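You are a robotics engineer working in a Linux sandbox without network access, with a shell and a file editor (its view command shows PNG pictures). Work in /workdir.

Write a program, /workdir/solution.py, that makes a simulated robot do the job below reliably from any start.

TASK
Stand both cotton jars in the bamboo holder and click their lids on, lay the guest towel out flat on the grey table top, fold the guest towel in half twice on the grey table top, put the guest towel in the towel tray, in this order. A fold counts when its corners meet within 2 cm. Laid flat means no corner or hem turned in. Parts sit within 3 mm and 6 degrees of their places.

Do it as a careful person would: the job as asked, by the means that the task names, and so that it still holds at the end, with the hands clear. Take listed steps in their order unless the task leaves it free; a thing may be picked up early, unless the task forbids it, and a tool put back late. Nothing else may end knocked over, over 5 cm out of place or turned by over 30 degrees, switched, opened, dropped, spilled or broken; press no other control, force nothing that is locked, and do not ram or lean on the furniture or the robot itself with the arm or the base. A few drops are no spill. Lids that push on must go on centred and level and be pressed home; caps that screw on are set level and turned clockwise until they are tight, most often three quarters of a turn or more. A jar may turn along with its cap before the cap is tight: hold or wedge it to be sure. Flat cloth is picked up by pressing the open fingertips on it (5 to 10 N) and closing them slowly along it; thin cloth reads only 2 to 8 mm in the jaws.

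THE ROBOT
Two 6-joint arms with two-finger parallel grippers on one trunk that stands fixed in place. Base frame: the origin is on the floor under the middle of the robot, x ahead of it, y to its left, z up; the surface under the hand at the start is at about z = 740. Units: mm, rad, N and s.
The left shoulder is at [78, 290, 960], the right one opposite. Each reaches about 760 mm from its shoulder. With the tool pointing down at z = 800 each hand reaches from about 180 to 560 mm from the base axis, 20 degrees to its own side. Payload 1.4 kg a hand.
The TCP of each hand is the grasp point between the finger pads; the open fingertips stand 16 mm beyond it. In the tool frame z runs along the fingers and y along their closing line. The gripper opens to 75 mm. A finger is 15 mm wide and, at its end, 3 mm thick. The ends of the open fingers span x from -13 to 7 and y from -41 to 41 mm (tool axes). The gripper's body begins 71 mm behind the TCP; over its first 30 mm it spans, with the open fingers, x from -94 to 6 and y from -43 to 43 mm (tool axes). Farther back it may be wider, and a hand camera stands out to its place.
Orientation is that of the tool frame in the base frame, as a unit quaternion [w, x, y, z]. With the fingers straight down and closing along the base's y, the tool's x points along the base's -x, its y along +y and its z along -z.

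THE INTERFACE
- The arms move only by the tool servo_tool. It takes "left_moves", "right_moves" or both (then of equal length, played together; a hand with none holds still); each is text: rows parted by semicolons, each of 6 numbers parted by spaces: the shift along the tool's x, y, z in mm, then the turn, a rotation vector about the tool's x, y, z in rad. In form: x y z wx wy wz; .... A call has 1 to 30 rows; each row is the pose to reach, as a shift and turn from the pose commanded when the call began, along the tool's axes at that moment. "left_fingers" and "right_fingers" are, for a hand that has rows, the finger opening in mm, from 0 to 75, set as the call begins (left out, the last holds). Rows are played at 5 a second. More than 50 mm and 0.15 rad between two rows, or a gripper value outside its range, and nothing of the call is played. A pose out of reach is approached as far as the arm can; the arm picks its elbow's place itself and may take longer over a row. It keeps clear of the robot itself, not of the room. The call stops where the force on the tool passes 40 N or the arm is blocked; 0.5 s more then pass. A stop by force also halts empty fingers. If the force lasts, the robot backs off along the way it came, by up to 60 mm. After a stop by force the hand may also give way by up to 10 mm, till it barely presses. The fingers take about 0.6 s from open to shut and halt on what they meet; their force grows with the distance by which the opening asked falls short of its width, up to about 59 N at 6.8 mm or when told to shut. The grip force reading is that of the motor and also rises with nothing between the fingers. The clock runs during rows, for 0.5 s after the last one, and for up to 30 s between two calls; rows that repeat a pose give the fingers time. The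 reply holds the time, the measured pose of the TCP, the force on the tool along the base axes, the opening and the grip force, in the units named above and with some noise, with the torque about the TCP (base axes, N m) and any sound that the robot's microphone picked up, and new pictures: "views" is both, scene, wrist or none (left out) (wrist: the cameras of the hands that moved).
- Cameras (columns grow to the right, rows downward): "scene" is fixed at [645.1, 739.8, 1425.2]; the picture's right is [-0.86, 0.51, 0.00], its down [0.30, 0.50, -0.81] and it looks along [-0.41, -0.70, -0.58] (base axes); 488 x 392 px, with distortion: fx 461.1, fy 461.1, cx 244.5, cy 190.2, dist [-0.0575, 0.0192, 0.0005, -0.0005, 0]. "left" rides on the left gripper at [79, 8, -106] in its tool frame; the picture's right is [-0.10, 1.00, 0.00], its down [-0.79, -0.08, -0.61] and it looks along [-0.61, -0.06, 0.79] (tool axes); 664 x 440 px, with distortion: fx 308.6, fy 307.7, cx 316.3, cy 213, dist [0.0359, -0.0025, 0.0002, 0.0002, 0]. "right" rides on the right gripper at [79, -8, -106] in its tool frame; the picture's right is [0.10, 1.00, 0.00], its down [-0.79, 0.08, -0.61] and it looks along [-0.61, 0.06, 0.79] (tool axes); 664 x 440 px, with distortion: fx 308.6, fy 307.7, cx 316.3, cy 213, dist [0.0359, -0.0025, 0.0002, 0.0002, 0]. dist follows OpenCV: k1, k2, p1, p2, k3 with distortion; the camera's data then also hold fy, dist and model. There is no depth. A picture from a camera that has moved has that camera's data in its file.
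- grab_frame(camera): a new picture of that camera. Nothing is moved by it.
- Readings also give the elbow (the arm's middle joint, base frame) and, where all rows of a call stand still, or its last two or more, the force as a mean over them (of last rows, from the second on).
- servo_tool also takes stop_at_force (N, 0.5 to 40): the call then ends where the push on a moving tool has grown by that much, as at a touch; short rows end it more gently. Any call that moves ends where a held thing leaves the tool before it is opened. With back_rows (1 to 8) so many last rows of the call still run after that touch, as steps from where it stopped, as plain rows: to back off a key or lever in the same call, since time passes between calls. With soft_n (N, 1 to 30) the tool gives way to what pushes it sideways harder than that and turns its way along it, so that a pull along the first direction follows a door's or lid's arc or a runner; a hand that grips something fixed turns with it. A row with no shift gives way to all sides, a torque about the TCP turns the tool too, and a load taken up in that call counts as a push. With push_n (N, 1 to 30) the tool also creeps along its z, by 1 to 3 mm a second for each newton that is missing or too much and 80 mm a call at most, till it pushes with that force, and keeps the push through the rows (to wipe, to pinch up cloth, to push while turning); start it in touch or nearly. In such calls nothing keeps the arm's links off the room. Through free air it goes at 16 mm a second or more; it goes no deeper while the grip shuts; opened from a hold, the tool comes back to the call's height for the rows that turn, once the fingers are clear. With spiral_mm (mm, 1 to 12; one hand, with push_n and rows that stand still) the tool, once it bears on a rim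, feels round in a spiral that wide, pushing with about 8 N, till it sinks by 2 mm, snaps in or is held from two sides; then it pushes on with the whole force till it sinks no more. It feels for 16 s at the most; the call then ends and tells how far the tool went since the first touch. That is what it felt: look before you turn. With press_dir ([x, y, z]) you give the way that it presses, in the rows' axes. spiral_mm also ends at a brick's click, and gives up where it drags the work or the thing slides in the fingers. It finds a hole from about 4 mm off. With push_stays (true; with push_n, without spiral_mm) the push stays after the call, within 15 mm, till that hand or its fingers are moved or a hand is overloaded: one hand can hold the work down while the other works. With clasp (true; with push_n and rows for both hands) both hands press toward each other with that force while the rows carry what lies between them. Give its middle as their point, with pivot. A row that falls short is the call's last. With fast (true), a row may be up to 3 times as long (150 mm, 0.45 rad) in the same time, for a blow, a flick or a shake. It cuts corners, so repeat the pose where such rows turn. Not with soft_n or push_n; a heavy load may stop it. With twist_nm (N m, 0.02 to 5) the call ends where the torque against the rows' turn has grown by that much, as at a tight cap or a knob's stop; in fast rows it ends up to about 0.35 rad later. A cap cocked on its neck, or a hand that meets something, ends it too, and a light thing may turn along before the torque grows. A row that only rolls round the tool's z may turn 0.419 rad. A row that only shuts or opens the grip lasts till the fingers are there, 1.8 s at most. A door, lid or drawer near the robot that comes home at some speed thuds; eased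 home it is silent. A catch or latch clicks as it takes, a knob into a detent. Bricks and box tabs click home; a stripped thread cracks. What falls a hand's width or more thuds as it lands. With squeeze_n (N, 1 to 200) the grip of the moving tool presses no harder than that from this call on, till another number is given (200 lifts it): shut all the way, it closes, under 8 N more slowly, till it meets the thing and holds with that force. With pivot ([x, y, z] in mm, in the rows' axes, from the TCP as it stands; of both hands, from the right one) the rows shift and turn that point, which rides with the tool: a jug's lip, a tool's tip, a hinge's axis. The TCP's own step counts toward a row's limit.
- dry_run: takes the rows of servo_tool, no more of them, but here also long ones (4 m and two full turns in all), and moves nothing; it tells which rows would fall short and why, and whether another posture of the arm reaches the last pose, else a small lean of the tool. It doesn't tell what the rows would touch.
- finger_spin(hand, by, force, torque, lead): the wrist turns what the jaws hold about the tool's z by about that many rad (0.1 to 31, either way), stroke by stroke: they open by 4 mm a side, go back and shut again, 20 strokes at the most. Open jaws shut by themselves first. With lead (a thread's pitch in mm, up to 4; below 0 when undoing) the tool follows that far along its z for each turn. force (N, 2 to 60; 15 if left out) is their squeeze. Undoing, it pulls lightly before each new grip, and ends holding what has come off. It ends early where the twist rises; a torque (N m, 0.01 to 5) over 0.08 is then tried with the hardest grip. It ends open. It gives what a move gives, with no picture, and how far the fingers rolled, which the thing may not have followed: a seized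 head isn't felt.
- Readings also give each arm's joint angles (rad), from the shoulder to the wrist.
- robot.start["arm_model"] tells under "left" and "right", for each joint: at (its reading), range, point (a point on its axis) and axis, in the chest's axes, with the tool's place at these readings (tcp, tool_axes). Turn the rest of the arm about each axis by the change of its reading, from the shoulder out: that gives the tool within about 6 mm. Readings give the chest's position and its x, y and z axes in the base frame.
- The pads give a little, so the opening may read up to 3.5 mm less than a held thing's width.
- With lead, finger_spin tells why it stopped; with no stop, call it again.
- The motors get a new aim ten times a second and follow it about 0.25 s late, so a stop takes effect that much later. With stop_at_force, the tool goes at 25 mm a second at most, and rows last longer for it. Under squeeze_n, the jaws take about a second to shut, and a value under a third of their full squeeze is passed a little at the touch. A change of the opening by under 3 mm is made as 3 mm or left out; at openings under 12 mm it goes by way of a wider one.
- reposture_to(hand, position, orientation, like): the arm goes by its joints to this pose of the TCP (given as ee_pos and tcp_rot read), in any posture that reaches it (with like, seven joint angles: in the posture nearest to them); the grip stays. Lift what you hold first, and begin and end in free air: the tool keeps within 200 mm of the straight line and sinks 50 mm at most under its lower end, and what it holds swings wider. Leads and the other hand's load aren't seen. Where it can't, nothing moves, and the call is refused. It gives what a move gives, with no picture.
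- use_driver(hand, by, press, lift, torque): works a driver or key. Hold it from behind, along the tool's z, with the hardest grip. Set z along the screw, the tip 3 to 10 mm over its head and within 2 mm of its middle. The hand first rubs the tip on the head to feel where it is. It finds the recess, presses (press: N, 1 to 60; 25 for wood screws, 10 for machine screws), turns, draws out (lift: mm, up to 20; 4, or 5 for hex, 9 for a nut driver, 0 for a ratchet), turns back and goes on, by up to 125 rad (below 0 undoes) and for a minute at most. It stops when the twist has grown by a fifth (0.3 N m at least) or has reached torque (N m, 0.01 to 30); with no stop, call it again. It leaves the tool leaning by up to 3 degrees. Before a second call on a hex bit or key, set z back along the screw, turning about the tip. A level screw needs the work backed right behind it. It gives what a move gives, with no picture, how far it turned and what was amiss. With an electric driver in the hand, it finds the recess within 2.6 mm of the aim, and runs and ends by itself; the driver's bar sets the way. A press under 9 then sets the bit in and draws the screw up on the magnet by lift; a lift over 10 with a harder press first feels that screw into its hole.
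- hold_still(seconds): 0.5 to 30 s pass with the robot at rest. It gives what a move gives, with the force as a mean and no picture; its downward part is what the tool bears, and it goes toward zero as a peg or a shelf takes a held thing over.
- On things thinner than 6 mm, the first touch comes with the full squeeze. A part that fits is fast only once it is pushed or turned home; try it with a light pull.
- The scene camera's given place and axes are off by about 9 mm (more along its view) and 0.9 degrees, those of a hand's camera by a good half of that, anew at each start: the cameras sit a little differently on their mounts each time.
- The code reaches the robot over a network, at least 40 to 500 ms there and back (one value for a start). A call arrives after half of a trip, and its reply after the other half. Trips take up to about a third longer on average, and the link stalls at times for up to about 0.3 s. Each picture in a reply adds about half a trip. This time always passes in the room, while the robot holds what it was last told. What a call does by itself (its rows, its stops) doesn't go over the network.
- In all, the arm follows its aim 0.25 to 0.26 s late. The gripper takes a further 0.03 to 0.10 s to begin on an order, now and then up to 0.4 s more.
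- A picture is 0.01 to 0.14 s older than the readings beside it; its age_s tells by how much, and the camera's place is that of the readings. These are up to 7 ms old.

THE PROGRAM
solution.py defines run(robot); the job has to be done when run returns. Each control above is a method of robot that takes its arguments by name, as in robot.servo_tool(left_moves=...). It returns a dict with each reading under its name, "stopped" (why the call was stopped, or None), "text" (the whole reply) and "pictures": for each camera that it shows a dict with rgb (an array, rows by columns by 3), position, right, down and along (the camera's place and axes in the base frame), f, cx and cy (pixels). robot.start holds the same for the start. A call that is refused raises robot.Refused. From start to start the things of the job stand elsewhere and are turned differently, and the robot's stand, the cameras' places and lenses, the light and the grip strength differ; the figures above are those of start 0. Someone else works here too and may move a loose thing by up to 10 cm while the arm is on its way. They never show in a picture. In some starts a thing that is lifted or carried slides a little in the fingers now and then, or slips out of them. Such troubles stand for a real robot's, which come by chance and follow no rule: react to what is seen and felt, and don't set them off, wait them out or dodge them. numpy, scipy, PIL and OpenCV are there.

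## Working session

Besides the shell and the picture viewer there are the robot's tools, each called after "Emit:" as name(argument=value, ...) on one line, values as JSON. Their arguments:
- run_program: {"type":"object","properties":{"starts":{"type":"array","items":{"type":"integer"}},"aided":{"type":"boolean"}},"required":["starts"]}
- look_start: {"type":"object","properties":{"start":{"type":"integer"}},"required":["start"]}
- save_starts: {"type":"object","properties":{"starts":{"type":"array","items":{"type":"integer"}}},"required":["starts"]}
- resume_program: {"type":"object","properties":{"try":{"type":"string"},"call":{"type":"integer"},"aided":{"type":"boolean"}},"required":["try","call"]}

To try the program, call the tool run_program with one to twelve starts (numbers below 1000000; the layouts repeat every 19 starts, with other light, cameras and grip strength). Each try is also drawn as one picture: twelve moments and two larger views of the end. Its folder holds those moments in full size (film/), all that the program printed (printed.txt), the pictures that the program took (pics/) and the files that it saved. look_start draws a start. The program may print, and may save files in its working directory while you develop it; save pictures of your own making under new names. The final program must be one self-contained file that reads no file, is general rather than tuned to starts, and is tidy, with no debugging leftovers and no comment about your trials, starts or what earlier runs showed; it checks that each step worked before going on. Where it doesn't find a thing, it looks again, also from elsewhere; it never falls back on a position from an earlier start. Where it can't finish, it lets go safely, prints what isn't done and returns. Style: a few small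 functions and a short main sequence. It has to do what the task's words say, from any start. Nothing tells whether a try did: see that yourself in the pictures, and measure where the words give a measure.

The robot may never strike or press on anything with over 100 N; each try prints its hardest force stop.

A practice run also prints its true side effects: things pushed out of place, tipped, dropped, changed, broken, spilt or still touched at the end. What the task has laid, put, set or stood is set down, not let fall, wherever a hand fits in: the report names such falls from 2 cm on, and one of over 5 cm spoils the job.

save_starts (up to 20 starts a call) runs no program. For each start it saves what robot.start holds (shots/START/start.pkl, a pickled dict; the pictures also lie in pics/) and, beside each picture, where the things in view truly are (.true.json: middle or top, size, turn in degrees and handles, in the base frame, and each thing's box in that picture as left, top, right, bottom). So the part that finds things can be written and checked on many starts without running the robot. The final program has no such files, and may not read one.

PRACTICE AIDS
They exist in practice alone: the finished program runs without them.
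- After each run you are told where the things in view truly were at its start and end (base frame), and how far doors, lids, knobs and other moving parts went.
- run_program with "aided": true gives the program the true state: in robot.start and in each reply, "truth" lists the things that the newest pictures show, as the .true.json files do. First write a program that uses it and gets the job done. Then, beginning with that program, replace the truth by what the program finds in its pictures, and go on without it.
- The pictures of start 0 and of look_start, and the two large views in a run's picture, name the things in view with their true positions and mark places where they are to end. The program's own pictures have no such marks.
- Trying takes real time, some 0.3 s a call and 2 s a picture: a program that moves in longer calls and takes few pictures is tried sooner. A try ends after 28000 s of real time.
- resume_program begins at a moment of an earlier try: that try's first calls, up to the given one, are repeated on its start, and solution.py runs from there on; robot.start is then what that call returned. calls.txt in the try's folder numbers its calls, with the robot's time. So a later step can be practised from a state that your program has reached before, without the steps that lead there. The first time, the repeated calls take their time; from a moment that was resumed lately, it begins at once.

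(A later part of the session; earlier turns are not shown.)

```bash
cd /workdir; cat src/p3_vision.py
```

```text
# ---------------------------------------------------------------- pictures

# A finger's outline as the hand camera sees it, with the jaws wide open (tool frame).
FINGER = np.array([[6.3, 60, -48.8], [6, 45.1, -12.1], [5.8, 40.2, 16], [4.6, 37.9, 16],
                   [-5.1, 37.6, 15.2], [-17.5, 37.6, 1.4], [-45, 39.3, -30]])


class View:
    """A hand camera's picture, with the reading of its arm."""

    def __init__(self, arm, picture, beside):
        self.arm, self.picture, self.beside = arm, picture, beside
        self.joints, self.opening = arm.joints, arm.opening

    @property
    def camera(self):
        return self.arm.truly(self.joints) @ self.arm.mount

    def pixels(self, points):
        """Where points given in the camera's frame show in the picture."""
        lens = self.picture
        x, y = np.moveaxis(points[..., :2] / np.maximum(points[..., 2:], 1.0), -1, 0)
        r2 = np.minimum(x * x + y * y, 3.0)
        gain = 1 + float(lens["dist"][0]) * r2 + float(lens["dist"][1]) * r2 * r2
        return np.stack([lens["f"] * x * gain + lens["cx"], lens["fy"] * y * gain + lens["cy"]], -1)

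    @cached_property
    def layers(self):
        """Brightness and colour differences, with the table as white."""
        rgb = cv2.GaussianBlur(self.picture["rgb"].astype(np.float32), (0, 0), 0.7) / self.arm.white
        red, green, blue = cv2.split(rgb)
        light = (red + green + blue) / 3
        return {"light": light, "dark": -light, "either": light, "brown": red - blue, "green": 2 * (green - red),
                "tint": cv2.GaussianBlur(2 * (green - red) / (light + 0.05), (0, 0), 1.0)}

    def coloured(self, name):
        light = self.layers["light"] + 0.05
        brown, green = self.layers["brown"] / light, self.layers["green"] / light
        if name == "bamboo":
            return (brown > 0.33) & (-green < 1.04 * brown) & (-green > 0.6 * brown)
        if name == "walnut":
            return (brown > 0.33) & (-green > 1.04 * brown)
        if name == "sage":
            return (green > 0.17) & (green < 0.58) & (brown > -0.36 * green) & (brown < 0)
        if name == "teal":
            return (green > 0.5) & (brown < -0.38 * green)
        return (light > 0.6) & (abs(brown) < 0.07) & (abs(green) < 0.08)

    @cached_property
    def clear(self):
        """The pixels that neither this hand nor the other arm covers."""
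        covered = np.zeros(self.picture["rgb"].shape[:2], np.uint8)
        to_camera = inverse(self.arm.mount)
        finger = np.vstack([FINGER, [[-45, 39, -70], [6, 62, -75]]]) - [0, (75 - self.opening) / 2, 0]
        for side in (1, -1):
            cv2.fillPoly(covered, [self.pixels(carry(to_camera, finger * [1, side, 1])).astype(np.int32)], 1)
        covered[int(self.pixels(carry(to_camera, [6, 0, -60]))[1]) - 15:] = 1
        for point in carry(inverse(self.camera), self.beside):
            if point[2] > 60 and length(point[:2]) < 1.7 * point[2]:
                radius = 60 * self.picture["f"] * length(point) / point[2] ** 2
                cv2.circle(covered, self.pixels(point).astype(int).tolist(), int(radius), 1, -1)
        clear = cv2.dilate(covered, np.ones((11, 11), np.uint8)) == 0
        clear[:2] = clear[:, :2] = clear[:, -2:] = False
        return clear

    def without(self, things):
        """This view with the pixels left out that some things cover."""
        covered = np.zeros(self.clear.shape, np.uint8)
        for thing in things:
            near = carry(inverse(self.camera) @ thing.pose, drum(JAR_RADIUS + 2, (0, KINDS[thing.kind].height)))
            if near[:, 2].min() > 30:
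                cv2.fillConvexPoly(covered, cv2.convexHull(self.pixels(near).astype(np.int32)), 1)
        view = copy.copy(self)
        view.layers, view.clear = self.layers, self.clear & (covered == 0)
        return view

    def from_above(self, image, grid, z):
        """An image of this view laid on a level plane, and how well each cell is seen (0: not at all)."""
        camera = self.camera.astype(np.float32)
        rays = np.dstack([grid.places, np.full(grid.places.shape[:2], z, np.float32)]) - camera[:3, 3]
        points = rays @ camera[:3, :3]
        where = self.pixels(points).astype(np.float32)
        distance = length(rays)
        seen = cv2.remap(self.clear.astype(np.uint8), where, None, cv2.INTER_NEAREST) > 0
        seen &= (points[..., 2] > 30) & (-rays[..., 2] > 0.4 * distance)
        sharpness = -rays[..., 2] * 400 / distance**2
        return cv2.remap(image.astype(np.float32), where, None, cv2.INTER_LINEAR), seen * sharpness


class Grid:
    """Square cells on the table; rows run along y and columns along x."""

    def __init__(self, centre, reach, cell):
        steps = np.arange(-int(reach / cell), int(reach / cell) + 1) * cell
        self.cell = cell
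        self.places = (np.dstack(np.meshgrid(steps, steps)) + np.asarray(centre)[:2]).astype(np.float32)

    def index(self, places):
        return (np.asarray(places)[..., :2] - self.places[0, 0]) / self.cell

    def read(self, image, places):
        return sample(image, self.index(places))


def sample(image, where):
    return map_coordinates(image, [where[..., 1], where[..., 0]], float, order=1)


def table_white(pictures):
    """The colour that the table has for one camera."""
    rgb = np.vstack([p["rgb"][:170:4, ::4].reshape(-1, 3) for p in pictures]).astype(np.float32)
    light = rgb.mean(1, keepdims=True) + 1
    bright = light[:, 0] > np.percentile(light, 85)
    tint = np.median((rgb / light)[bright], 0)
    alike = (abs(rgb / light - tint).max(1) < 0.025) & (light[:, 0] > 0.7 * light[bright].min())
    return tint * np.median(light[alike])


# ---------------------------------------------------------------- shapes, and fitting them to pictures

def ring(radius, z, x=0.0):
    angles = np.linspace(0, 2 * np.pi, 48, endpoint=False)
    return np.c_[x + radius * np.cos(angles), radius * np.sin(angles), np.full(48, z)]


def slab(long, wide, heights):
    return np.array(list(itertools.product((-long / 2, long / 2), (-wide / 2, wide / 2), heights)))


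def drum(radius, heights):
    return np.vstack([ring(radius, z) for z in heights])


JAR_RADIUS, JAR_HEIGHT = 24.5, 70.0
LID_PLUG, LID_TOP, KNOB_TOP = 6.0, 12.6, 28.0
POCKET_SPACING, POCKET_FLOOR, HOLDER_TOP = 43.0, 8.0, 20.0
JARS = ("green jar", "white jar")

# size: the footprint (one number: round). spot: a colour, its height, the cell to search with, and the
# bands, by distance from the footprint's edge, that have the colour and that lack it. outlines: convex
# bodies, each with the layer that is higher inside it and the pixels by which blur makes it look wider.
Kind = namedtuple("Kind", "size height spot outlines")
KINDS = {
    "holder": Kind((160, 72), HOLDER_TOP, ("bamboo", 10, 5, (-40, -3), (12, 20)),
                   [(slab(160.4, 72.1, (0.6, HOLDER_TOP)), "brown", -0.26)]
                   + [(ring(25.9, 19.8, x), "dark", -0.12) for x in (-POCKET_SPACING, POCKET_SPACING)]),
    "tray": Kind((230, 290), 25, ("walnut", 12, 10, (-50, -6), (14, 34)),
                 [(slab(227, 287.4, (4.8, 26.9)), "brown", -0.26)]),
    "table": Kind((1400, 700), 0, ("grey", 0, 16, (-90, -8), (8, 70)), [(slab(1400.7, 697, (-1.1,)), "light", 0.58)]),
    "lid": Kind((49,), KNOB_TOP, ("bamboo", 10, 2.5, (-25, -3), (6, 12)),
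                [(drum(24.4, (LID_PLUG, LID_TOP)), "brown", -0.26)]),
    "green jar": Kind((49,), JAR_HEIGHT, ("sage", 69, 1.5, (-3, -0.5), (-25, -15)),
                      [(drum(24.3, (1.5, 70.4)), "tint", -0.14)]),
    "white jar": Kind((49,), JAR_HEIGHT, ("ridge", 69.8, 1.5, (-2.5, -0.5), (-7, -4.5)),
                      [(ring(22.4, 69.8), "dark", -0.7), (ring(23.8, 69.8), "light", 0.5),
                       (drum(24.3, (1.5, 70.4)), "either", 0)]),
    "towel": Kind((240,), 60, None, []),
}


def outside(kind, places):
    """How far places, in a thing's own frame, lie outside its footprint."""
    size = np.array(KINDS[kind].size)
    if len(size) == 1:
        return length(places[..., :2]) - size[0] / 2
    beyond = abs(places[..., :2]) - size / 2
    return length(np.maximum(beyond, 0)) + np.minimum(beyond.max(-1), 0)


def evidence(views, colour, grid, z):
    """From -1 to 1: how surely each cell has a colour, over all views that see it."""
    total, weight = 0.0, 1e-6
    for view in views:
        if colour == "ridge":
            light, seen = view.from_above(view.layers["light"], grid, z)
            vote = np.clip((light / (cv2.GaussianBlur(light, (0, 0), 2.5) + 0.05) - 0.96) / 0.04, -1, 1)
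            vote *= 1 - view.from_above(view.coloured("bamboo"), grid, z)[0]
        else:
            vote, seen = view.from_above(view.coloured(colour) * 2.0 - 1, grid, z)
        total, weight = total + vote * seen**2, weight + seen**2
    return (total / weight).astype(np.float32)


def spot(views, kind, centre, reach, foot=TABLE, count=1):
    """The likeliest rough poses of a kind of thing near a place, as (score, pose)."""
    size = KINDS[kind].size
    colour, z, cell, with_colour, without = KINDS[kind].spot
    span = length(size) / 2 + max(without[1], 2)
    grid, stencil = Grid(centre, reach + span, cell), Grid((0, 0), span, cell)
    votes = evidence(views, colour, grid, foot + z)
    yaws = np.arange(0, np.pi, 4 * cell / length(size)) if len(size) == 2 else [0.0]
    scores = []
    for yaw in yaws:
        away = outside(kind, stencil.places @ about_z(yaw)[:2, :2])
        within, around = ((away >= low) & (away <= high) for low, high in (with_colour, without))
        pattern = (within / within.sum() - around / around.sum()) / 2
        scores.append(cv2.filter2D(votes, -1, pattern.astype(np.float32), borderType=cv2.BORDER_CONSTANT))
    best = np.where(length(grid.places - np.asarray(centre)[:2]) <= reach, np.max(scores, 0), -1)
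    found = []
    for _ in range(count):
        at = np.unravel_index(best.argmax(), best.shape)
        yaw = yaws[np.argmax([score[at] for score in scores])]
        found.append((best[at], frame(at_height(grid.places[at], foot), about_z(yaw))))
        best[length(grid.places - grid.places[at]) < 0.9 * min(size)] = -1
    return found


def silhouette(seen, body):
    """Points, three pixels or so apart, on the outline of a convex body, and the outline's direction."""
    near = carry(seen, body)
    if near[:, 2].min() > 30:
        corners = body[cv2.convexHull((near[:, :2] / near[:, 2:]).astype(np.float32), returnPoints=False)[:, 0]]
    else:
        corners = body[cv2.convexHull(body[:, :2].astype(np.float32), clockwise=True, returnPoints=False)[:, 0]]
    return along(corners, np.roll(corners, -1, 0), max(length(near).min() / 100, length(np.ptp(body, axis=0)) / 150))


def along(starts, ends, spacing):
    counts = np.maximum(1, length(ends - starts) / spacing).astype(int)
    shares = np.concatenate([(np.arange(n) + 0.5) / n for n in counts])[:, None]
    starts, ends = np.repeat(starts, counts, 0), np.repeat(ends, counts, 0)
    return starts + shares * (ends - starts), unit(ends - starts)


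def edge_offsets(view, seen, points, directions, layer, blur, reach):
    """For outline points: how they move in the picture with the thing's twist, how far off their
    edges are (nan: none), and which of them are in sight."""
    near = carry(seen, points)
    where = view.pixels(near)
    outward = -left_of(unit(view.pixels(near + 0.01 * directions @ seen[:3, :3].T) - where))
    steps = np.arange(-reach - 1, reach + 1.1, 0.25)
    across = where[:, None] + steps[:, None] * outward[:, None]
    in_sight = (near[:, 2] > 30) & (sample(view.clear, across[:, ::8]).min(1) > 0.99)
    profile = sample(view.layers[layer], across)
    drop = profile[:, :-4] - profile[:, 4:]
    drop = abs(drop) if layer == "either" else drop
    best = drop.argmax(1)
    sharp = (drop.max(1) > 0.025) & (best > 0) & (best < drop.shape[1] - 1)
    depth = np.maximum(near[:, 2:], 30)
    pull = np.c_[outward, -(outward * near[:, :2] / depth).sum(1)] * view.picture["f"] / depth @ seen[:3, :3]
    return np.c_[pull, np.cross(points, pull)], np.where(sharp, steps[2:-2][best] - blur, np.nan), in_sight


Fit = namedtuple("Fit", "seen gain offset shown matched")
ON_TABLE = np.array([30, 30, 1.0, 0.005, 0.005, 0.3])
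ROUGHLY = np.array([30, 30, 15, 0.03, 0.03, 0.3])


def fit_outlines(view, seen, trace, reach, spread):
    """Fit a thing's pose in the camera's frame to the edges along trace(pose).

    The fit tells what the edges say of a further twist (gain @ twist = offset, in units of their
    noise), the share of the outline that is in sight and the share of that with an edge on it.
    """
    guess = seen
    for reach in np.maximum(2, reach * np.array([1, 0.7, 0.4, 0.2, 0.1, 0])):
        parts = [edge_offsets(view, seen, *part, np.round(reach)) for part in trace(seen)]
        gain, offset, in_sight = (np.concatenate(column) for column in zip(*parts))
        used = in_sight & np.isfinite(offset)
        if used.sum() < 12:
            return None
        gain, offset, twist = gain[used], offset[used], np.zeros(6)
        for tolerance in (reach, reach / 2, reach / 4):
            weight = np.sqrt(min(1, 20 / used.sum())) / 0.25 / np.hypot(1, (offset - gain @ twist) / tolerance) ** 2
            twist = np.linalg.lstsq(np.vstack([gain * weight[:, None], np.diag(1 / spread)]),
                                    np.r_[offset * weight, twist_of(inverse(seen) @ guess) / spread])[0]
        seen, offset = seen @ nudge(twist), offset - gain @ twist
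    summary = np.linalg.qr(np.c_[gain, offset] * weight[:, None], "r")[:6]
    return Fit(seen, summary[:, :6], summary[:, 6], in_sight.mean(), (abs(offset) < 0.8).sum() / in_sight.sum())


def fit(view, kind, pose, reach, spread=ON_TABLE):
    """Fit a kind of thing to a view, from a rough pose; a jar in its pocket has its foot hidden."""
    hidden = 11 if kind in JARS and abs(pose[2, 3] - TABLE - POCKET_FLOOR) < 4 else -np.inf

    def trace(seen):
        return [(*silhouette(seen, np.maximum(body, [-np.inf, -np.inf, hidden])), layer, blur)
                for body, layer, blur in KINDS[kind].outlines]

    return fit_outlines(view, inverse(view.camera) @ pose, trace, reach, spread)


def fit_mount(arm, pictures):
    """Find how the camera sits on its hand from the open fingers, which stand still in all pictures."""
    mean = dict(pictures[0], rgb=np.mean([p["rgb"] for p in pictures], 0))
    view = View(arm, mean, [])
    view.clear = np.ones(mean["rgb"].shape[:2], bool)
    built = CAMERA_MOUNT[arm.name]
    fingers = [carry(inverse(built), finger) for finger in (FINGER[::-1], FINGER * [1, -1, 1])]
    points, directions = along(np.vstack([f[:-1] for f in fingers]), np.vstack([f[1:] for f in fingers]), 1.5)
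    shifts = np.array(list(itertools.product(np.arange(-16, 17.0), np.arange(-16, 17.0), np.arange(-15, 16.0, 3))))
    where = view.pixels(points[::3] + shifts[:, None])
    outward = -3 * left_of(unit(view.pixels(points + 0.01 * directions) - view.pixels(points)))[::3]
    contrast = sample(view.layers["dark"], where - outward) - sample(view.layers["dark"], where + outward)
    first = frame(shifts[np.minimum(contrast, 0.4).mean(1).argmax()])
    found = fit_outlines(view, first, lambda _: [(points, directions, "dark", 0)], 6, np.r_[[4.0] * 3, [0.006] * 3])
    if found:
        arm.mount = built @ inverse(found.seen)
```

```bash
cd /workdir; cat src/p4_scene.py
```

```text
# ---------------------------------------------------------------- the things on the table

class Thing:
    """A thing of some kind; its pose has the origin in the middle of its foot. Its seat is its pocket's number."""

    def __init__(self, kind, pose):
        self.kind, self.pose, self.seat = kind, pose, None

    @property
    def place(self):
        return self.pose[:3, 3]


Sighting = namedtuple("Sighting", "arm joints thing fit")
SIGHTING_NOISE = np.array([0.4, 0.4, 0.4, 0.0015, 0.0015, 0.0015])


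def adjust(arms, sightings, rounds=8):
    """Fit the arms' errors and the things' places to all sightings; tell each sighting's misfit."""
    things = list(dict.fromkeys(s.thing for s in sightings))
    postures = {id(s.joints): (s.arm, s.joints, s.arm.load(s.joints)) for s in sightings}
    whiten = np.array([np.linalg.inv(np.linalg.cholesky(np.eye(6) + s.fit.gain * SIGHTING_NOISE**2 @ s.fit.gain.T))
                       for s in sightings])
    count = len(USUAL_ERRORS)
    scale = np.r_[ERROR_SPREAD, 100, 100, 1]
    columns = np.array([np.r_[count * arms.index(s.arm) + np.arange(count),
                              2 * count + 3 * things.index(s.thing) + np.arange(3)] for s in sightings])

    def slide(step):
        return nudge([step[0], step[1], 0, 0, 0, step[2]])

    def misfits(change):
        cameras = {key: inverse(arm.truly(joints, arm.errors + change[:count], load) @ arm.mount)
                   for key, (arm, joints, load) in postures.items()}
        moved = slide(change[count:])
        twists = [twist_of(inverse(s.fit.seen) @ cameras[id(s.joints)] @ s.thing.pose @ moved) for s in sightings]
        raw = [s.fit.gain @ twist - s.fit.offset for s, twist in zip(sightings, twists)]
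        return np.einsum("nij,nj->ni", whiten, raw)

    for _ in range(rounds):
        misfit = misfits(0 * scale)
        slopes = np.stack([(misfits(1e-4 * change) - misfit) / 1e-4 for change in np.diag(scale)], -1)
        weight = 1 / np.hypot(1, length(misfit) / max(4, 2 * np.median(length(misfit))))
        design = np.zeros((len(sightings), 6, 2 * count + 3 * len(things)))
        np.put_along_axis(design, columns[:, None].repeat(6, 1), slopes * weight[:, None, None], 2)
        design = design.reshape(-1, design.shape[2])
        drift = np.r_[np.ravel([(arm.errors - USUAL_ERRORS) / ERROR_SPREAD for arm in arms]), [0] * 3 * len(things)]
        step = -np.linalg.solve(design.T @ design + np.eye(len(drift)),
                                design.T @ (misfit * weight[:, None]).ravel() + drift)
        for arm, change in zip(arms, step[:2 * count].reshape(2, -1)):
            arm.errors = arm.errors + change * ERROR_SPREAD
        for thing, change in zip(things, step[2 * count:].reshape(-1, 3)):
            thing.pose = thing.pose @ slide(change * scale[count:] * [1, 1, len(KINDS[thing.kind].size) - 1])
    return length(misfits(0 * scale))


def convincing(found, shown=0.6, matched=0.6):
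    return found is not None and found.shown >= shown and found.matched >= matched


def first_sightings(views, kind):
    """Sightings of a thing that there is one of, each view on its own, before the arms are fitted."""
    finds = []
    for view in views:
        score, pose = spot([view], kind, view.arm.foot, 800)[0]
        found = fit(view, kind, pose, 10, ROUGHLY) if score > 0.45 else None
        if convincing(found):
            finds.append((view, pose, found))
    if not finds:
        return []
    middle = min((pose for _, pose, _ in finds), key=lambda p: sum(length(p - q)[:2].sum() for _, q, _ in finds))
    thing, sightings = Thing(kind, middle), []
    for view, pose, found in finds:
        if pose[:3, 0] @ middle[:3, 0] < 0:
            found = fit(view, kind, pose @ frame(rotation=about_z(np.pi)), 10, ROUGHLY)
        if found and length(pose[:2, 3] - middle[:2, 3]) < 130 and abs(pose[:3, 0] @ middle[:3, 0]) > 0.9:
            sightings.append(Sighting(view.arm, view.joints, thing, found))
    return sightings


# Where the hands look from at first: degrees inward, distance, height, degrees of tilt and of spin.
SURVEY = [(-70, 200, 985, -5, 0), (-30, 190, 975, -10, 0), (-15, 330, 1120, 35, 100), (0, 190, 975, -10, 0),
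          (10, 330, 990, 5, 0), (15, 300, 920, 10, 35), (25, 330, 1120, 35, -100), (38, 330, 1000, 5, 0),
          (48, 210, 975, -10, 0)]
NEEDED = {"table": 1, "holder": 1, "tray": 1, "lid": 2, "green jar": 1, "white jar": 1}


def hand_points(opening):
    """Points on the fingers, the gripper's body and the camera, in the tool's frame."""
    finger = np.vstack([FINGER, [[-20, 45, -12], [6, 62, -72], [-45, 55, -72]]]) - [0, (75 - opening) / 2, 0]
    finger = np.vstack([finger, (finger + np.roll(finger, 1, 0)) / 2])
    body = np.array(list(itertools.product((-94, -60, -27, 6), (-43, 0, 43), (-71, -105, -150))))
    camera = np.array(list(itertools.product((40, 65, 93), (-22, 22), (-96, -125))))
    return np.vstack([finger, finger * [1, -1, 1], body, camera])


class Scene:
    """What is known of the things on the table, and moves that keep clear of them."""

    def __init__(self, rig):
        self.rig, self.things, self.sightings, self.barred = rig, [], [], []

    def all(self, *kinds):
        return [thing for thing in self.things if thing.kind in kinds]

    def one(self, kind):
        return self.all(kind)[0]

    def inside_table(self, places):
        return -outside("table", carry(inverse(self.one("table").pose), np.insert(places[..., :2], 2, 0, -1)))

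    def stand_gap(self, points):
        """The least distance of some points from the robot's platform and from the feet of its arms."""
        gaps = [(abs(points - [50, 0, 828]) - [118, 437, 33]).max(1)]
        gaps += [np.maximum(length((points - arm.foot)[:, :2]) - 66, abs(points[:, 2] - 930) - 80) for arm in self.rig.arms]
        return np.min(gaps)

    def gap(self, points, ignore=()):
        """The least distance of some points from the things and from the robot's stand."""
        gaps = [self.stand_gap(points)]
        for thing in self.things:
            if thing.kind != "table" and thing not in ignore:
                local = carry(inverse(thing.pose), points)
                gaps.append(np.maximum(outside(thing.kind, local), local[:, 2] - KINDS[thing.kind].height).min())
        return min(gaps)

    def room(self, arm, pose, opening=None, ignore=()):
        """The least distance of a hand, and of what it holds, from anything.

        The robot keeps its own distance from its stand, and goes by its readings for that.
        """
        points = hand_points(arm.opening if opening is None else opening)
        as_read = self.stand_gap(carry(arm.built(pose), points)) - 2
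        if arm.held:
            points = np.vstack([points, carry(arm.held.pose, drum(JAR_RADIUS, (0, 20))[::4])])
        points = carry(pose, points)
        return min(as_read, self.gap(points, ignore), points[:, 2].min() - TABLE)

    def way(self, arm, goal, room=12):
        """The lowest way to a pose that has room, or else the one with most room: up, across and down."""
        start, best = arm.aim, (-np.inf, None)
        room = min(room, max(12, min(self.room(arm, start), self.room(arm, goal)) - 5))
        for level in np.arange(min(start[2, 3], goal[2, 3]), max(start[2, 3], goal[2, 3], 980) + 12, 12):
            across = [raised(start, level)] + arm.swing(raised(start, level), raised(goal, level))
            halves = [between(a, b, 0.5) for a, b in zip(across, across[1:])]
            least = min(min(self.room(arm, pose), 1000 * arm.slack(pose)) for pose in across[1:-1] + halves)
            if least >= room:
                return across + [goal]
            best = max(best, (least, across), key=by_first)
        return best[1] + [goal]

    def go(self, goals, room=12, **options):
        return self.rig.move({arm: self.way(arm, goal, room) for arm, goal in goals.items()}, **options)

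    def look(self, goals, room=40, **options):
        self.go(goals, room, rest=1, **options)
        return self.rig.views(*goals)

    def park(self, *arms):
        goals = {arm: arm.polar(-0.3, 240, 980) for arm in arms}
        goals = {arm: goal for arm, goal in goals.items() if length(arm.place - goal[:3, 3]) > 30}
        if goals:
            self.go(goals, room=40)

    def viewpoint(self, arm, place, distance, swerve=0.0):
        """The steepest pose from which a hand's camera sees a place well clear of the fingers."""
        ahead = arm.mount[:3, 3] + distance * np.array([-0.29, 0, 0.957])
        for tilt, closer in itertools.product(np.radians(np.arange(-15, 55, 5)), (1, 0.87)):
            rotation = aimed(arm.bearing(place) + swerve, tilt)
            pose = frame(place - rotation @ (ahead * [1, 1, closer]), rotation)
            if arm.slack(pose) > 0.06 and self.room(arm, pose, 75) > 25 and pose[2, 3] > TABLE + 125:
                return pose
        return None

    def sight(self, views, reach):
        """Fit each thing in each view, from where it is thought to be."""
        sightings = []
        for view, thing in itertools.product(views, [thing for thing in self.all(*NEEDED) if thing.seat is None]):
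            bare = view.without(self.all(*JARS)) if thing.kind == "holder" else view
            found = fit(bare, thing.kind, thing.pose, reach, ROUGHLY)
            if convincing(found, 0.45 if len(KINDS[thing.kind].size) == 1 else 0.05, 0.5):
                sightings.append(Sighting(view.arm, view.joints, thing, found))
        return sightings

    def discover(self, views, kind):
        """Add the things of a kind that are still missing and that the views bear out."""
        for score, pose in spot(views, kind, (350, 0), 720, count=5):
            thing = Thing(kind, pose)
            if len(self.all(kind)) == NEEDED[kind] or score < (0.2 if kind == "table" else 0.4):
                break
            if kind == "table" or (self.inside_table(thing.place) > 0 and self.gap(thing.place[None], self.all("towel")) > 10
                                   and any(convincing(fit(v, kind, pose, 6, ROUGHLY), 0.35) for v in views)):
                self.things.append(thing)

    def missing(self):
        return [kind for kind, count in NEEDED.items() if len(self.all(kind)) < count]

    def learn(self, views, reach):
        """Look for what is missing, and fit arms and things to the views anew."""
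        for kind in self.missing():
            self.discover(views, kind)
        self.sightings = self.sight(views, reach)
        adjust(self.rig.arms, self.sightings, 5)

    def least_seen(self, views):
        """The place on the table, within an arm's reach, of which the views show least."""
        grid = Grid((350, 0), 720, 20)
        seen = np.max([view.from_above(view.clear, grid, TABLE + 50)[1] for view in views], 0)
        near = np.min([length(grid.places - arm.foot[:2]) for arm in self.rig.arms], 0) < 700
        lack = cv2.blur(near * (self.inside_table(grid.places) > 20) * np.maximum(0, 0.6 - seen), (7, 7))
        return at_height(grid.places[np.unravel_index(lack.argmax(), lack.shape)], TABLE + 30)

    def survey(self):
        """Look round, find the things and fit the arms' errors to them, from coarse to fine."""
        arms, views = self.rig.arms, []
        for posts in zip(SURVEY[::-1], SURVEY):
            views += self.look({arm: arm.polar(np.radians(p[0]), p[1], p[2], *np.radians(p[3:]))
                                for arm, p in zip(arms, posts)})
        self.calibrate(views)
        grid = Grid((350, 0), 500, 10)
        heap = cv2.blur(evidence(views, "teal", grid, TABLE + 15), (17, 17)) - length(grid.places) / 2000
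        self.things.append(Thing("towel", frame(at_height(grid.places.reshape(-1, 2)[heap.argmax()], TABLE))))
        for _ in range(6):
            if not self.missing():
                return
            place = self.least_seen(views)
            arm = min(arms, key=lambda arm: arm.distance(place))
            pose = self.viewpoint(arm, place, 380)
            if pose is not None:
                self.park(self.rig.other(arm))
                views += self.look({arm: pose})
                self.learn(views, 5)
        if self.missing():
            raise Failed("found no " + " and no ".join(self.missing()))

    def calibrate(self, views):
        arms = self.rig.arms
        for arm in arms:
            pictures = [view.picture for view in views if view.arm is arm]
            arm.white = table_white(pictures)
            fit_mount(arm, pictures)
        rough = first_sightings(views, "holder") + first_sightings(views, "tray")
        if rough:
            adjust(arms, rough)
        self.discover(views, "table")
        if not self.things:
            raise Failed("found no table")
        for reach in (35, 15):
            adjust(arms, rough + self.sight(views, reach), 5)
        for reach in (8, 4):
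            self.learn(views, reach)

    def moved(self, thing, pose):
        """Note a thing's new pose, with what stands on it; the sightings made so far keep the old ones."""
        change = pose @ inverse(thing.pose)
        riders = [other for other in self.things if other.place[2] > thing.place[2] + 1
                  and outside(thing.kind, carry(inverse(thing.pose), other.place)) < 0]
        for one in [thing] + riders:
            before = copy.copy(one)
            self.sightings = [s._replace(thing=before) if s.thing is one else s for s in self.sightings]
            one.pose = change @ one.pose

    def measure(self, view, thing, shown=0.2):
        """A thing's pose as one view shows it, if it is about where it was."""
        bare = view.without(self.all(*JARS)) if thing.kind == "holder" else view
        found = fit(bare, thing.kind, thing.pose, 8)
        if not convincing(found, shown, {"white jar": 0.38, "green jar": 0.45}.get(thing.kind, 0.6)):
            return None
        pose = view.camera @ found.seen
        yaw = heading(pose[:, 0]) * (len(KINDS[thing.kind].size) - 1)
        return frame(at_height(pose[:2, 3], thing.place[2]), about_z(yaw))

    def refind(self, view, thing, near=None):
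        """Measure a thing anew, also if someone has moved it; tell how far off it was (None: not found)."""
        before = thing.place
        pose = self.measure(view, thing)
        if pose is None:
            others = [other.place for other in self.all(thing.kind) if other is not thing]
            for score, guess in spot([view], thing.kind, before if near is None else near, 150, before[2], count=2):
                if pose is None and score > 0.3 and all(length(guess[:2, 3] - p[:2]) > 25 for p in others):
                    if guess[:3, 0] @ thing.pose[:3, 0] < 0:
                        guess = guess @ frame(rotation=about_z(np.pi))
                    pose = self.measure(view, Thing(thing.kind, guess), 0.4)
        if pose is None:
            return None
        if length(twist_of(inverse(thing.pose) @ pose) * [1, 1, 1, 0, 0, 80 * (thing.kind == "holder")]) > 4:
            self.moved(thing, pose)
        self.sightings += self.sight([view], 5)
        adjust(self.rig.arms, self.sightings, 2)
        pose = self.measure(view, thing)
        thing.pose = thing.pose if pose is None else pose
        return length(thing.place - before)

    def search(self, thing, also=()):
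        """Look for a thing from above, where it was and at other places, from one side after the other."""
        for swerve, place in itertools.product((0, 0.7, -0.7), [thing.place, *also]):
            place = at_height(place, thing.place[2] + KINDS[thing.kind].height / 2)
            for arm in sorted(self.rig.arms, key=lambda arm: (arm.held is not None, arm.distance(place))):
                pose = self.viewpoint(arm, place, 360, swerve)
                if pose is not None:
                    self.park(self.rig.other(arm))
                    view = self.look({arm: pose})[0]
                    if self.refind(view, thing, place) is not None:
                        return view
                    break
        raise Failed("the %s is not to be found" % thing.kind)
```

```bash
cd /workdir; cat src/p6_towel.py; cat dev/e6.py; cat dev/logwrap.py; cat dev/build.sh
```

```text
# ---------------------------------------------------------------- seeing the towel

LONG, SHORT = 410.0, 300.0
Corner = namedtuple("Corner", "flaw place inward")


def line_through(points):
    """The middle and direction of some points, and how far they stray from that line."""
    middle = points.mean(0)
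    _, spread, axes = np.linalg.svd(points - middle, full_matrices=False)
    return middle, axes[0] * np.sign(axes[0] @ (points[-1] - points[0])), spread[1] / np.sqrt(len(points))


def crossing(point, direction, other, other_direction):
    return point + direction * ((other - point) @ left_of(other_direction)) / (direction @ left_of(other_direction))


class Cloth:
    """The towel's outline on the table, anticlockwise in steps of 2 mm, as some views show it."""

    def __init__(self, views, near):
        self.grid = grid = Grid(near, 480, 2)
        self.votes = evidence(views, "teal", grid, TABLE + 2)
        teal = cv2.morphologyEx((self.votes > 0).astype(np.uint8), cv2.MORPH_OPEN, np.ones((3, 3), np.uint8))
        rims = [rim[::-1, 0] * grid.cell + grid.places[0, 0]
                for rim in cv2.findContours(teal, cv2.RETR_EXTERNAL, cv2.CHAIN_APPROX_NONE)[0] if len(rim) > 40]
        if not rims:
            raise Failed("the towel is not to be seen")
        rim = max(rims, key=lambda rim: len(rim) - length(rim - near[:2]).min())
        rim = gaussian_filter1d(rim.astype(float), 1.2, axis=0, mode="wrap")
        run = np.r_[0, np.cumsum(length(np.roll(rim, -1, 0) - rim))]
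        self.outline = np.stack([np.interp(np.arange(0, run[-1], 2), run[:-1], v, period=run[-1]) for v in rim.T], -1)
        self.middle = self.outline.mean(0)
        self.hidden = grid.read(cv2.dilate((self.votes == 0).astype(np.float32), np.ones((9, 9))), self.outline) > 0

    def corners(self):
        """The places where the outline turns between two straight legs, those most like a towel's corner first."""
        outline = self.outline
        before, after = (unit(sign * (np.roll(outline, -18 * sign, 0) - outline)) for sign in (-1, 1))
        bend = np.arctan2((left_of(before) * after).sum(1), (before * after).sum(1))
        corners = []
        for at in np.flatnonzero((bend == maximum_filter1d(bend, 25, mode="wrap")) & (bend > 0.7)):
            legs = [np.take(outline, at + steps, 0, mode="wrap") for steps in (np.arange(-30, -3), np.arange(4, 31))]
            (one, coming, stray), (other, going, stray_too) = (line_through(leg) for leg in legs)
            angle = np.arctan2(left_of(coming) @ going, coming @ going)
            if 0.6 < angle < 2.7 and not np.take(self.hidden, at + np.arange(-15, 16), mode="wrap").any():
                place = crossing(one, coming, other, going)
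                flaw = 3 * abs(angle - np.pi / 2) + stray + stray_too + 0.25 * length(outline - place).min()
                corners.append(Corner(flaw, place, unit(going - coming)))
        return sorted(corners, key=by_first)


def see_towel(scene, near, arms):
    """Look at the towel with some hands, from place to place, till all of its outline has been seen."""
    views, place, tried = [], near, []
    for _ in range(7):
        tried.append(place)
        for arm in sorted(arms, key=lambda arm: arm.distance(place) + 120 * (not views or arm is not views[-1].arm)):
            pose = scene.viewpoint(arm, at_height(place, TABLE), 400)
            if pose is not None and (len(arms) == 2 or apart({arm: pose, scene.rig.other(arm): None}) > 0):
                scene.park(*[other for other in arms if other is not arm])
                views += scene.look({arm: pose}, fingers=75)
                break
        cloth = Cloth(views, near)
        hidden = cloth.outline[cloth.hidden]
        hidden = hidden[length(hidden[:, None] - np.array(tried)[1:, :2]).min(1, initial=99) > 70]
        if not len(hidden):
            break
        place = hidden[(length(hidden[:, None] - hidden) < 120).sum(1).argmax()]
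        place = place + 35 * unit(place - cloth.middle)
    SHOW(views, cloth)
    return cloth


# ---------------------------------------------------------------- handling cloth

INSET, PINCH_OPENING = 45.0, 60
CLOTH_TILTS = np.radians([0, 6, 12, -8, 18, -16, 24, -24, 30, 36, 42, 47, 54, 60, 67, 75, 82, 90])
Station = namedtuple("Station", "middle away")


def fingertips(pose):
    return carry(pose, [4.6 * np.tanh(10 * pose[2, 0] * -1), 0, 16])


def with_tips_at(scene, arm, place, yaw=None, opening=10):
    """The most upright pose with the fingertips at a place that is in reach and has room; None if there is none."""
    for tilt in CLOTH_TILTS:
        pose = frame(rotation=aimed(arm.bearing(place) if yaw is None else yaw, tilt))
        pose = shifted(pose, place - fingertips(pose))
        if arm.slack(pose) > 0.06 and scene.room(arm, raised(pose, pose[2, 3] + 10), opening) > 9:
            return pose
    return None


def apart(poses):
    """How much room there is to spare between the two arms at {arm: pose, or None as it stands}."""
    one, other = (arm.body(pose) for arm, pose in poses.items())
    return length(one[:, None] - other).min() - 105


def plan_pinch(scene, arm, place, yaw=None):
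    """The cost and pose of the easiest pinch at a place, as near to a heading as may be."""
    yaw, best = arm.bearing(place) if yaw is None else yaw, (np.inf, None)
    for swerve in sorted(np.radians(np.arange(-75, 76, 15)), key=abs):
        pose = with_tips_at(scene, arm, at_height(place, TABLE + 1), yaw + swerve, PINCH_OPENING)
        if pose is not None:
            best = min(best, (abs(swerve) + np.arccos(-pose[2, 2]) ** 2 * 2, pose), key=by_first)
        if abs(swerve) >= best[0]:
            break
    return best


def spot_on(corner):
    return corner.place + INSET * corner.inward


def station_points(station, across, deep):
    """A place by its distances to the left of the station's middle and away from the robot."""
    return station.middle + np.multiply.outer(across, left_of(station.away)) + np.multiply.outer(deep, station.away)


def find_station(scene):
    """Where on the table the towel can lie flat, with its corners and the way to lay it in reach of both hands."""
    middles, options = Grid((400, -100), 400, 20).places.reshape(-1, 1, 2), []
    across, deep = (v.ravel() for v in np.meshgrid(np.linspace(-1, 1, 11) * LONG / 2, np.linspace(-1, 1.3, 9) * SHORT / 2))
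    inset = INSET / np.sqrt(2)
    grips = np.array([1, 1, -1, -1]) * (LONG / 2 - inset), np.array([1, -1, 1, -1]) * (SHORT / 2 - inset)
    left, right = scene.rig.arms
    for yaw in np.radians(np.arange(-60, 41, 10)):
        area, held = (station_points(Station(middles, toward(yaw)), *places) for places in ((across, deep), grips))
        margins = [scene.inside_table(area).min(1) - 5, np.maximum(held[..., 0] - 215, -held[..., 1] - 500).min(1)]
        for thing, keep in ((scene.one("tray"), 10), (scene.one("holder"), 35)):
            margins.append(outside(thing.kind, carry(inverse(thing.pose), np.insert(area, 2, 0, -1))).min(1) - keep)
        far = np.maximum(length(held[:, :2] - left.foot[:2]).max(1), length(held[:, 1:] - right.foot[:2]).max(1) - 30)
        margins.append((675 - far) / 2)
        score = -np.log(np.exp(-np.clip(margins, -200, 200) / 15).sum(0)) * 15
        options += [(-score[k], Station(middles[k, 0], toward(yaw))) for k in np.argsort(-score)[:5]]
    for score, station in sorted(options, key=by_first):
        if all(plan_pinch(scene, arm, place)[0] < np.inf
               for arm, place in zip((left, left, right, right), station_points(station, *grips))):
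            DBG("station", -score, station.middle, np.degrees(heading(station.away)))
            return station
    raise Failed("there is no room on the table to lay the towel out")


def pinch(scene, poses):
    """Press the open fingertips on the cloth at {arm: pose} and close them along it; tell whether all hold some."""
    rig = scene.rig

    def report(tag):
        DBG(tag, *[(fingertips(a.pose) - fingertips(p), a.force, a.opening) for a, p in poses.items()])

    scene.go({arm: shifted(pose, 70 * UP) for arm, pose in poses.items()}, room=60, fingers=PINCH_OPENING)
    rig.move({arm: [shifted(pose, z * UP) for z in (12, 5, 0)] for arm, pose in poses.items()}, step=20)
    rig.send({arm: [inverse(arm.order) @ arm.pressing(arm.reading, PRESS * share) for share in (0.5, 1)] for arm in poses})
    rig.stay(poses, 6, fingers=0, squeeze_n=SQUEEZE)
    DBG("closed", *["tilt %.0f %s fz %.1f op %.1f" % (np.degrees(np.arccos(-p[2, 2])), fingertips(a.pose) - fingertips(p), a.force[2], a.opening) for a, p in poses.items()])
    rig.move({arm: [shifted(pose, 25 * UP)] for arm, pose in poses.items()}, step=12)
    DBG("lifted", [a.opening for a in poses], TRUE(*poses))
    return all(arm.opening > 2 for arm in poses)


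def bring(scene, ways, yaw=None, step=30, **options):
    """Move the fingertips, with what they hold, in straight lines through {arm: [place, ...]}."""
    ways, poses = {arm: np.vstack([fingertips(arm.aim), way]) for arm, way in ways.items()}, {}
    pieces = int(max(length(np.diff(way, axis=0)).max() for way in ways.values()) / 100) + 1
    for arm, way in ways.items():
        poses[arm] = [arm.aim]
        for place in np.linspace(way[:-1], way[1:], pieces + 1)[1:].swapaxes(0, 1).reshape(-1, 3):
            pose = with_tips_at(scene, arm, place, yaw)
            pose = with_tips_at(scene, arm, place) if pose is None else pose
            poses[arm].append(poses[arm][-1] if pose is None else pose)
            if pose is None: DBG("no pose", arm.name, place)
    stopped = scene.rig.move({arm: way[1:] for arm, way in poses.items()}, step, **options)
    if stopped: DBG("STOPPED", NEWS())
    return stopped


def release(scene, *arms):
    scene.rig.stay(arms, 4, fingers=PINCH_OPENING)
    scene.rig.move({arm: [shifted(arm.pose, 30 * UP), shifted(arm.pose, 70 * UP)] for arm in arms}, step=20)


def trail(scene, station, arm, heap):
    """Lift the towel by the corner that a hand holds, and draw it out across the station."""
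    end = station_points(station, arm.side * (LONG / 2 + 20), -40)
    starts = [at_height(station_points(station, -arm.side * across, -40), TABLE + 490) for across in range(280, -200, -20)]
    start = next(place for place in starts if with_tips_at(scene, arm, place) is not None and scene.gap(at_height(place, TABLE)[None]) > 80)
    height = max(40, 490 - length(start[:2] - end))
    DBG("trail", start, end, height)
    bring(scene, {arm: [at_height(heap, TABLE + 250), start]}, rest=3)
    DBG("hanging", arm.opening, TRUE(arm))
    bring(scene, {arm: [at_height(end, TABLE + height)]})
    DBG("trailed", arm.opening, TRUE(arm))


def span_of(arms):
    return length(fingertips(arms[0].pose) - fingertips(arms[1].pose))


def spread(scene, station):
    """Lift the towel by both hands, stretch it between them and lay it down toward the robot; tell the span."""
    arms = scene.rig.arms

    def at(span, deep, height):
        return {arm: [at_height(station_points(station, arm.side * span / 2, d), TABLE + h)
                      for d, h in zip(np.atleast_1d(deep), np.atleast_1d(height))] for arm in arms}

    span, far, near = span_of(arms), SHORT / 2 + 45, INSET / np.sqrt(2) - SHORT / 2
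    bring(scene, at(max(span - 20, 200), [0, far], [250, 300]))
    for span in np.arange(max(span - 20, 200) + 35, 520, 35):
        bring(scene, at(span, far, 300), step=12)
        DBG("stretch", span, span_of(arms), [a.opening for a in arms], [a.force for a in arms])
        if span - span_of(arms) > 22:
            break
    span = span_of(arms)
    DBG("taut", span, TRUE(*arms))
    bring(scene, at(span, [far - 20, near + 70, near], [270, 35, 8]))
    DBG("laid", [a.opening for a in arms], TRUE(*arms))
    return span

def far_pair(cloth, station):
    cs = [c for c in cloth.corners() if (c.place - station.middle) @ station.away > 40]
    cs = sorted(cs, key=lambda c: c.place @ left_of(station.away))
    return cs[-1].place, cs[0].place

def edge_grips(a, b, V, sign=1):
    along = unit(b - a); normal = left_of(along) * sign
    return a + V['s'] * along - V['e'] * normal, b - V['s'] * along - V['e'] * normal, heading(left_of(along))

def run(robot):
    global PRESS, PINCH_OPENING
    rig, scene = restore('019_start9')
    V = variant([dict(e=7, s=35, op=60), dict(e=14, s=35, op=60), dict(e=7, s=22, op=60)])
    PRESS, PINCH_OPENING = 9, V['op']
    station = Station(np.array([450.0, -50]), toward(0))
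    arms = rig.arms
    for step in ('lay', 'fold'):
        cloth = see_towel(scene, station.middle, arms)
        a, b = far_pair(cloth, station)
        p, q, yaw = edge_grips(a, b, V)
        DBG(step, a, b)
        if not pinch(scene, {arm: plan_pinch(scene, arm, g, yaw)[1] for arm, g in zip(arms, (p, q))}):
            release(scene, *arms); return
        span = length(p - q) - 6
        if step == 'lay':
            at = lambda deep, height: {arm: [at_height(station_points(station, arm.side * span / 2, d), TABLE + h) for d, h in zip(deep, height)] for arm in arms}
            bring(scene, at([40, 100, 200], [150, 330, 330]), 0, rest=2)
            DBG('hang', TRUE(*arms))
            bring(scene, at([180, -80, -143], [290, 35, 6]), 0)
        else:
            n = -toward(yaw); D = SHORT - 2 * V['e']
            bring(scene, {arm: [at_height(g + n * D * s, TABLE + h) for s, h in ((0.25, 75), (0.5, 115), (0.75, 80), (0.93, 30), (1, 9))] for arm, g in zip(arms, (p, q))}, yaw, step=20)
        rig.views(*arms)
        DBG('down', [x.opening for x in arms], TRUE(*arms))
        release(scene, *arms)
        DBG('released', TRUE())
    see_towel(scene, station.middle - [70, 0], arms)


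# ---------------------------------------------------------------- DEV ONLY
import pickle, time, traceback, os, glob
np.set_printoptions(precision=1, suppress=True, linewidth=200)
def _load(folder):
    L = pickle.load(open(folder + '/log.pkl', 'rb'))
    return L
def _pics(folder, r):
    r = dict(r)
    if r.get('pictures'):
        r['pictures'] = {k: dict(v, rgb=cv2.imread('%s/pics/%s' % (folder, v['file']))[..., ::-1].copy()) for k, v in r['pictures'].items()}
    return r
class Logged:
    def __init__(s, robot, folder=None, upto=0):
        s.robot = robot; s.log = []; s.n = 0; s.folder = folder; s.old = _load(folder)[:upto + 1] if folder else []
        s.Refused = robot.Refused if robot else ValueError; s.t0 = time.time()
        s.start = _pics(folder, s.old[0][2]) if folder else robot.start
        s.keep('start', {}, s.start)
    def keep(s, name, k, r):
        r = dict(r); s.last = r
        if r.get('pictures'):
            if len(s.log) < len(s.old): r['pictures'] = s.old[len(s.log)][2]['pictures']
            else:
                r['pictures'] = {c: dict({a: b for a, b in p.items() if a != 'rgb'}, sum=int(p['rgb'][::7, ::7].sum())) for c, p in r['pictures'].items()}
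        s.log.append((name, k, r))
    def __getattr__(s, name):
        def call(**k):
            if len(s.log) < len(s.old): r = _pics(s.folder, s.old[len(s.log)][2])
            elif s.robot is None: raise KeyboardInterrupt
            else: r = getattr(s.robot, name)(**k)
            s.keep(name, k, r); return r
        return call
    def save(s): pickle.dump(s.log, open('log.pkl', 'wb'))
_run = run
def run(robot):
    global LOG
    LOG = Logged(robot, *RESUME)
    try: _run(LOG)
    except Exception as e: open('err.txt', 'w').write(traceback.format_exc()); print(repr(e)[:100], [f.name for f in traceback.extract_tb(e.__traceback__)][2:8])
    finally: LOG.save(); 'SCENE' in globals() and save_state(); print('calls', len(LOG.log), 'clock', LOG.last.get('clock'), 'real %.0f' % (time.time() - LOG.t0))
RESUME = ()
def DBG(*a):
    with open('dbg.txt', 'a') as f: print('[%d]' % (len(LOG.log) - 1), *['%.1f' % x if isinstance(x, float) else x for x in a], file=f)
def NEWS():
    r = LOG.last
    return {k: r[k] for k in r if k not in LOG.start and k not in ('truth',) and 'mean force' not in k and 'joints allow' not in k and 'so far' not in k} or ''
def true_towel():
    """the towel's own corners, in the program's frame"""
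    seen = dict(SEEN)
    for _, _, r in LOG.log:
        for t in r.get('truth') or []: seen[t['name']] = t
    if 'guest towel' not in seen or 'towel tray' not in seen or 'bamboo holder' not in seen: return None
    A = np.array([seen[n]['centre'][:2] for n in ('bamboo holder', 'towel tray')]); B = np.array([SCENE.one(k).place[:2] for k in ('holder', 'tray')])
    R = about_z(heading(B[1] - B[0]) - heading(A[1] - A[0]))
    return (np.array(seen['guest towel']['own_corners']) - np.r_[A.mean(0), 0]) @ R.T + np.r_[B.mean(0), 0], seen['guest towel']['lies_open']
def TRUE(*arms):
    t = true_towel()
    if t is None: return ''
    return ' '.join([str(t[0].round().astype(int).tolist()).replace(' ', ''), str(t[1])] + ['%s%s' % (a.name[0], str(fingertips(a.pose).round().astype(int).tolist()).replace(' ', '')) for a in arms])
def SHOW(views, cloth):
    g = cloth.grid; tot = 0; w = 1e-6
    for v in views:
        im = []
        for c in range(3):
            x, s = v.from_above(v.picture['rgb'][..., c] / v.arm.white[c], g, TABLE + 2); im.append(x)
        tot = tot + np.dstack(im) * s[..., None] ** 8; w = w + s[..., None] ** 8
    im = np.ascontiguousarray(np.clip(tot / w * 210, 0, 255).astype(np.uint8)[..., ::-1])
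    for p, h in zip(cloth.outline, cloth.hidden): im[tuple(g.index(p).round().astype(int).clip(0, len(im) - 1)[::-1])] = (255, 0, 255) if h else (0, 0, 0)
    im = np.ascontiguousarray(im.swapaxes(0, 1)[::-1, ::-1])
    px = lambda p: (len(im) - 1 - g.index(p)[::-1]).round().astype(int).tolist()
    for c in cloth.corners():
        cv2.line(im, px(c.place), px(c.place + 45 * c.inward), (0, 255, 255), 1); cv2.putText(im, '%.1f' % c.flaw, px(c.place - 25 * c.inward), 0, 0.4, (0, 0, 0))
    t = true_towel()
    if t:
        for k, p in enumerate(t[0]): cv2.circle(im, px(p), 2, (0, 0, 255), -1); cv2.putText(im, str(k), px(p + 6), 0, 0.4, (0, 0, 255))
    cv2.imwrite('top_%03d.png' % (len(LOG.log) - 1), im)
    DBG('seen', len(views), 'views', TRUE())
def variant(table):
    for k in range(1000):
        try: os.mkdir('/workdir/tmp/queue/%d' % k)
        except FileExistsError: continue
        print('variant', k, table[k % len(table)]); DBG('variant', table[k % len(table)]); return table[k % len(table)]
def restore(run):
    """scene as at the end of a logged run, from its saved state"""
    global SCENE
    st = pickle.load(open('/workdir/runs/%s/state.pkl' % run, 'rb'))
    rig = Rig(LOG); SCENE = Scene(rig)
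    for a, d in zip(rig.arms, st['arms']): a.errors, a.mount, a.white = d
    for k, p, s in st['things']: t = Thing(k, p); t.seat = s; SCENE.things.append(t)
    global SEEN; SEEN = st['truth']
    return rig, SCENE
SEEN = {}
def save_state(path='state.pkl'):
    seen = dict(SEEN)
    for _, _, r in LOG.log:
        for t in r.get('truth') or []: seen[t['name']] = t
    pickle.dump(dict(arms=[(a.errors, a.mount, a.white) for a in SCENE.rig.arms], things=[(t.kind, t.pose, t.seat) for t in SCENE.things], truth=seen), open(path, 'wb'))
#!/bin/bash
# usage: build.sh main.py [resume folder] [calls]
cd /workdir; cat src/p[1-6]_*.py $1 dev/logwrap.py > solution.py
if [ -n "$2" ]; then python3 -c "import sys;sys.path.insert(0,'dev');import lg;lg.link('/workdir/runs/$2')"; echo "RESUME = ('/workdir/runs/$2', $3)" >> solution.py; fi
python3 -c "import solution"
```

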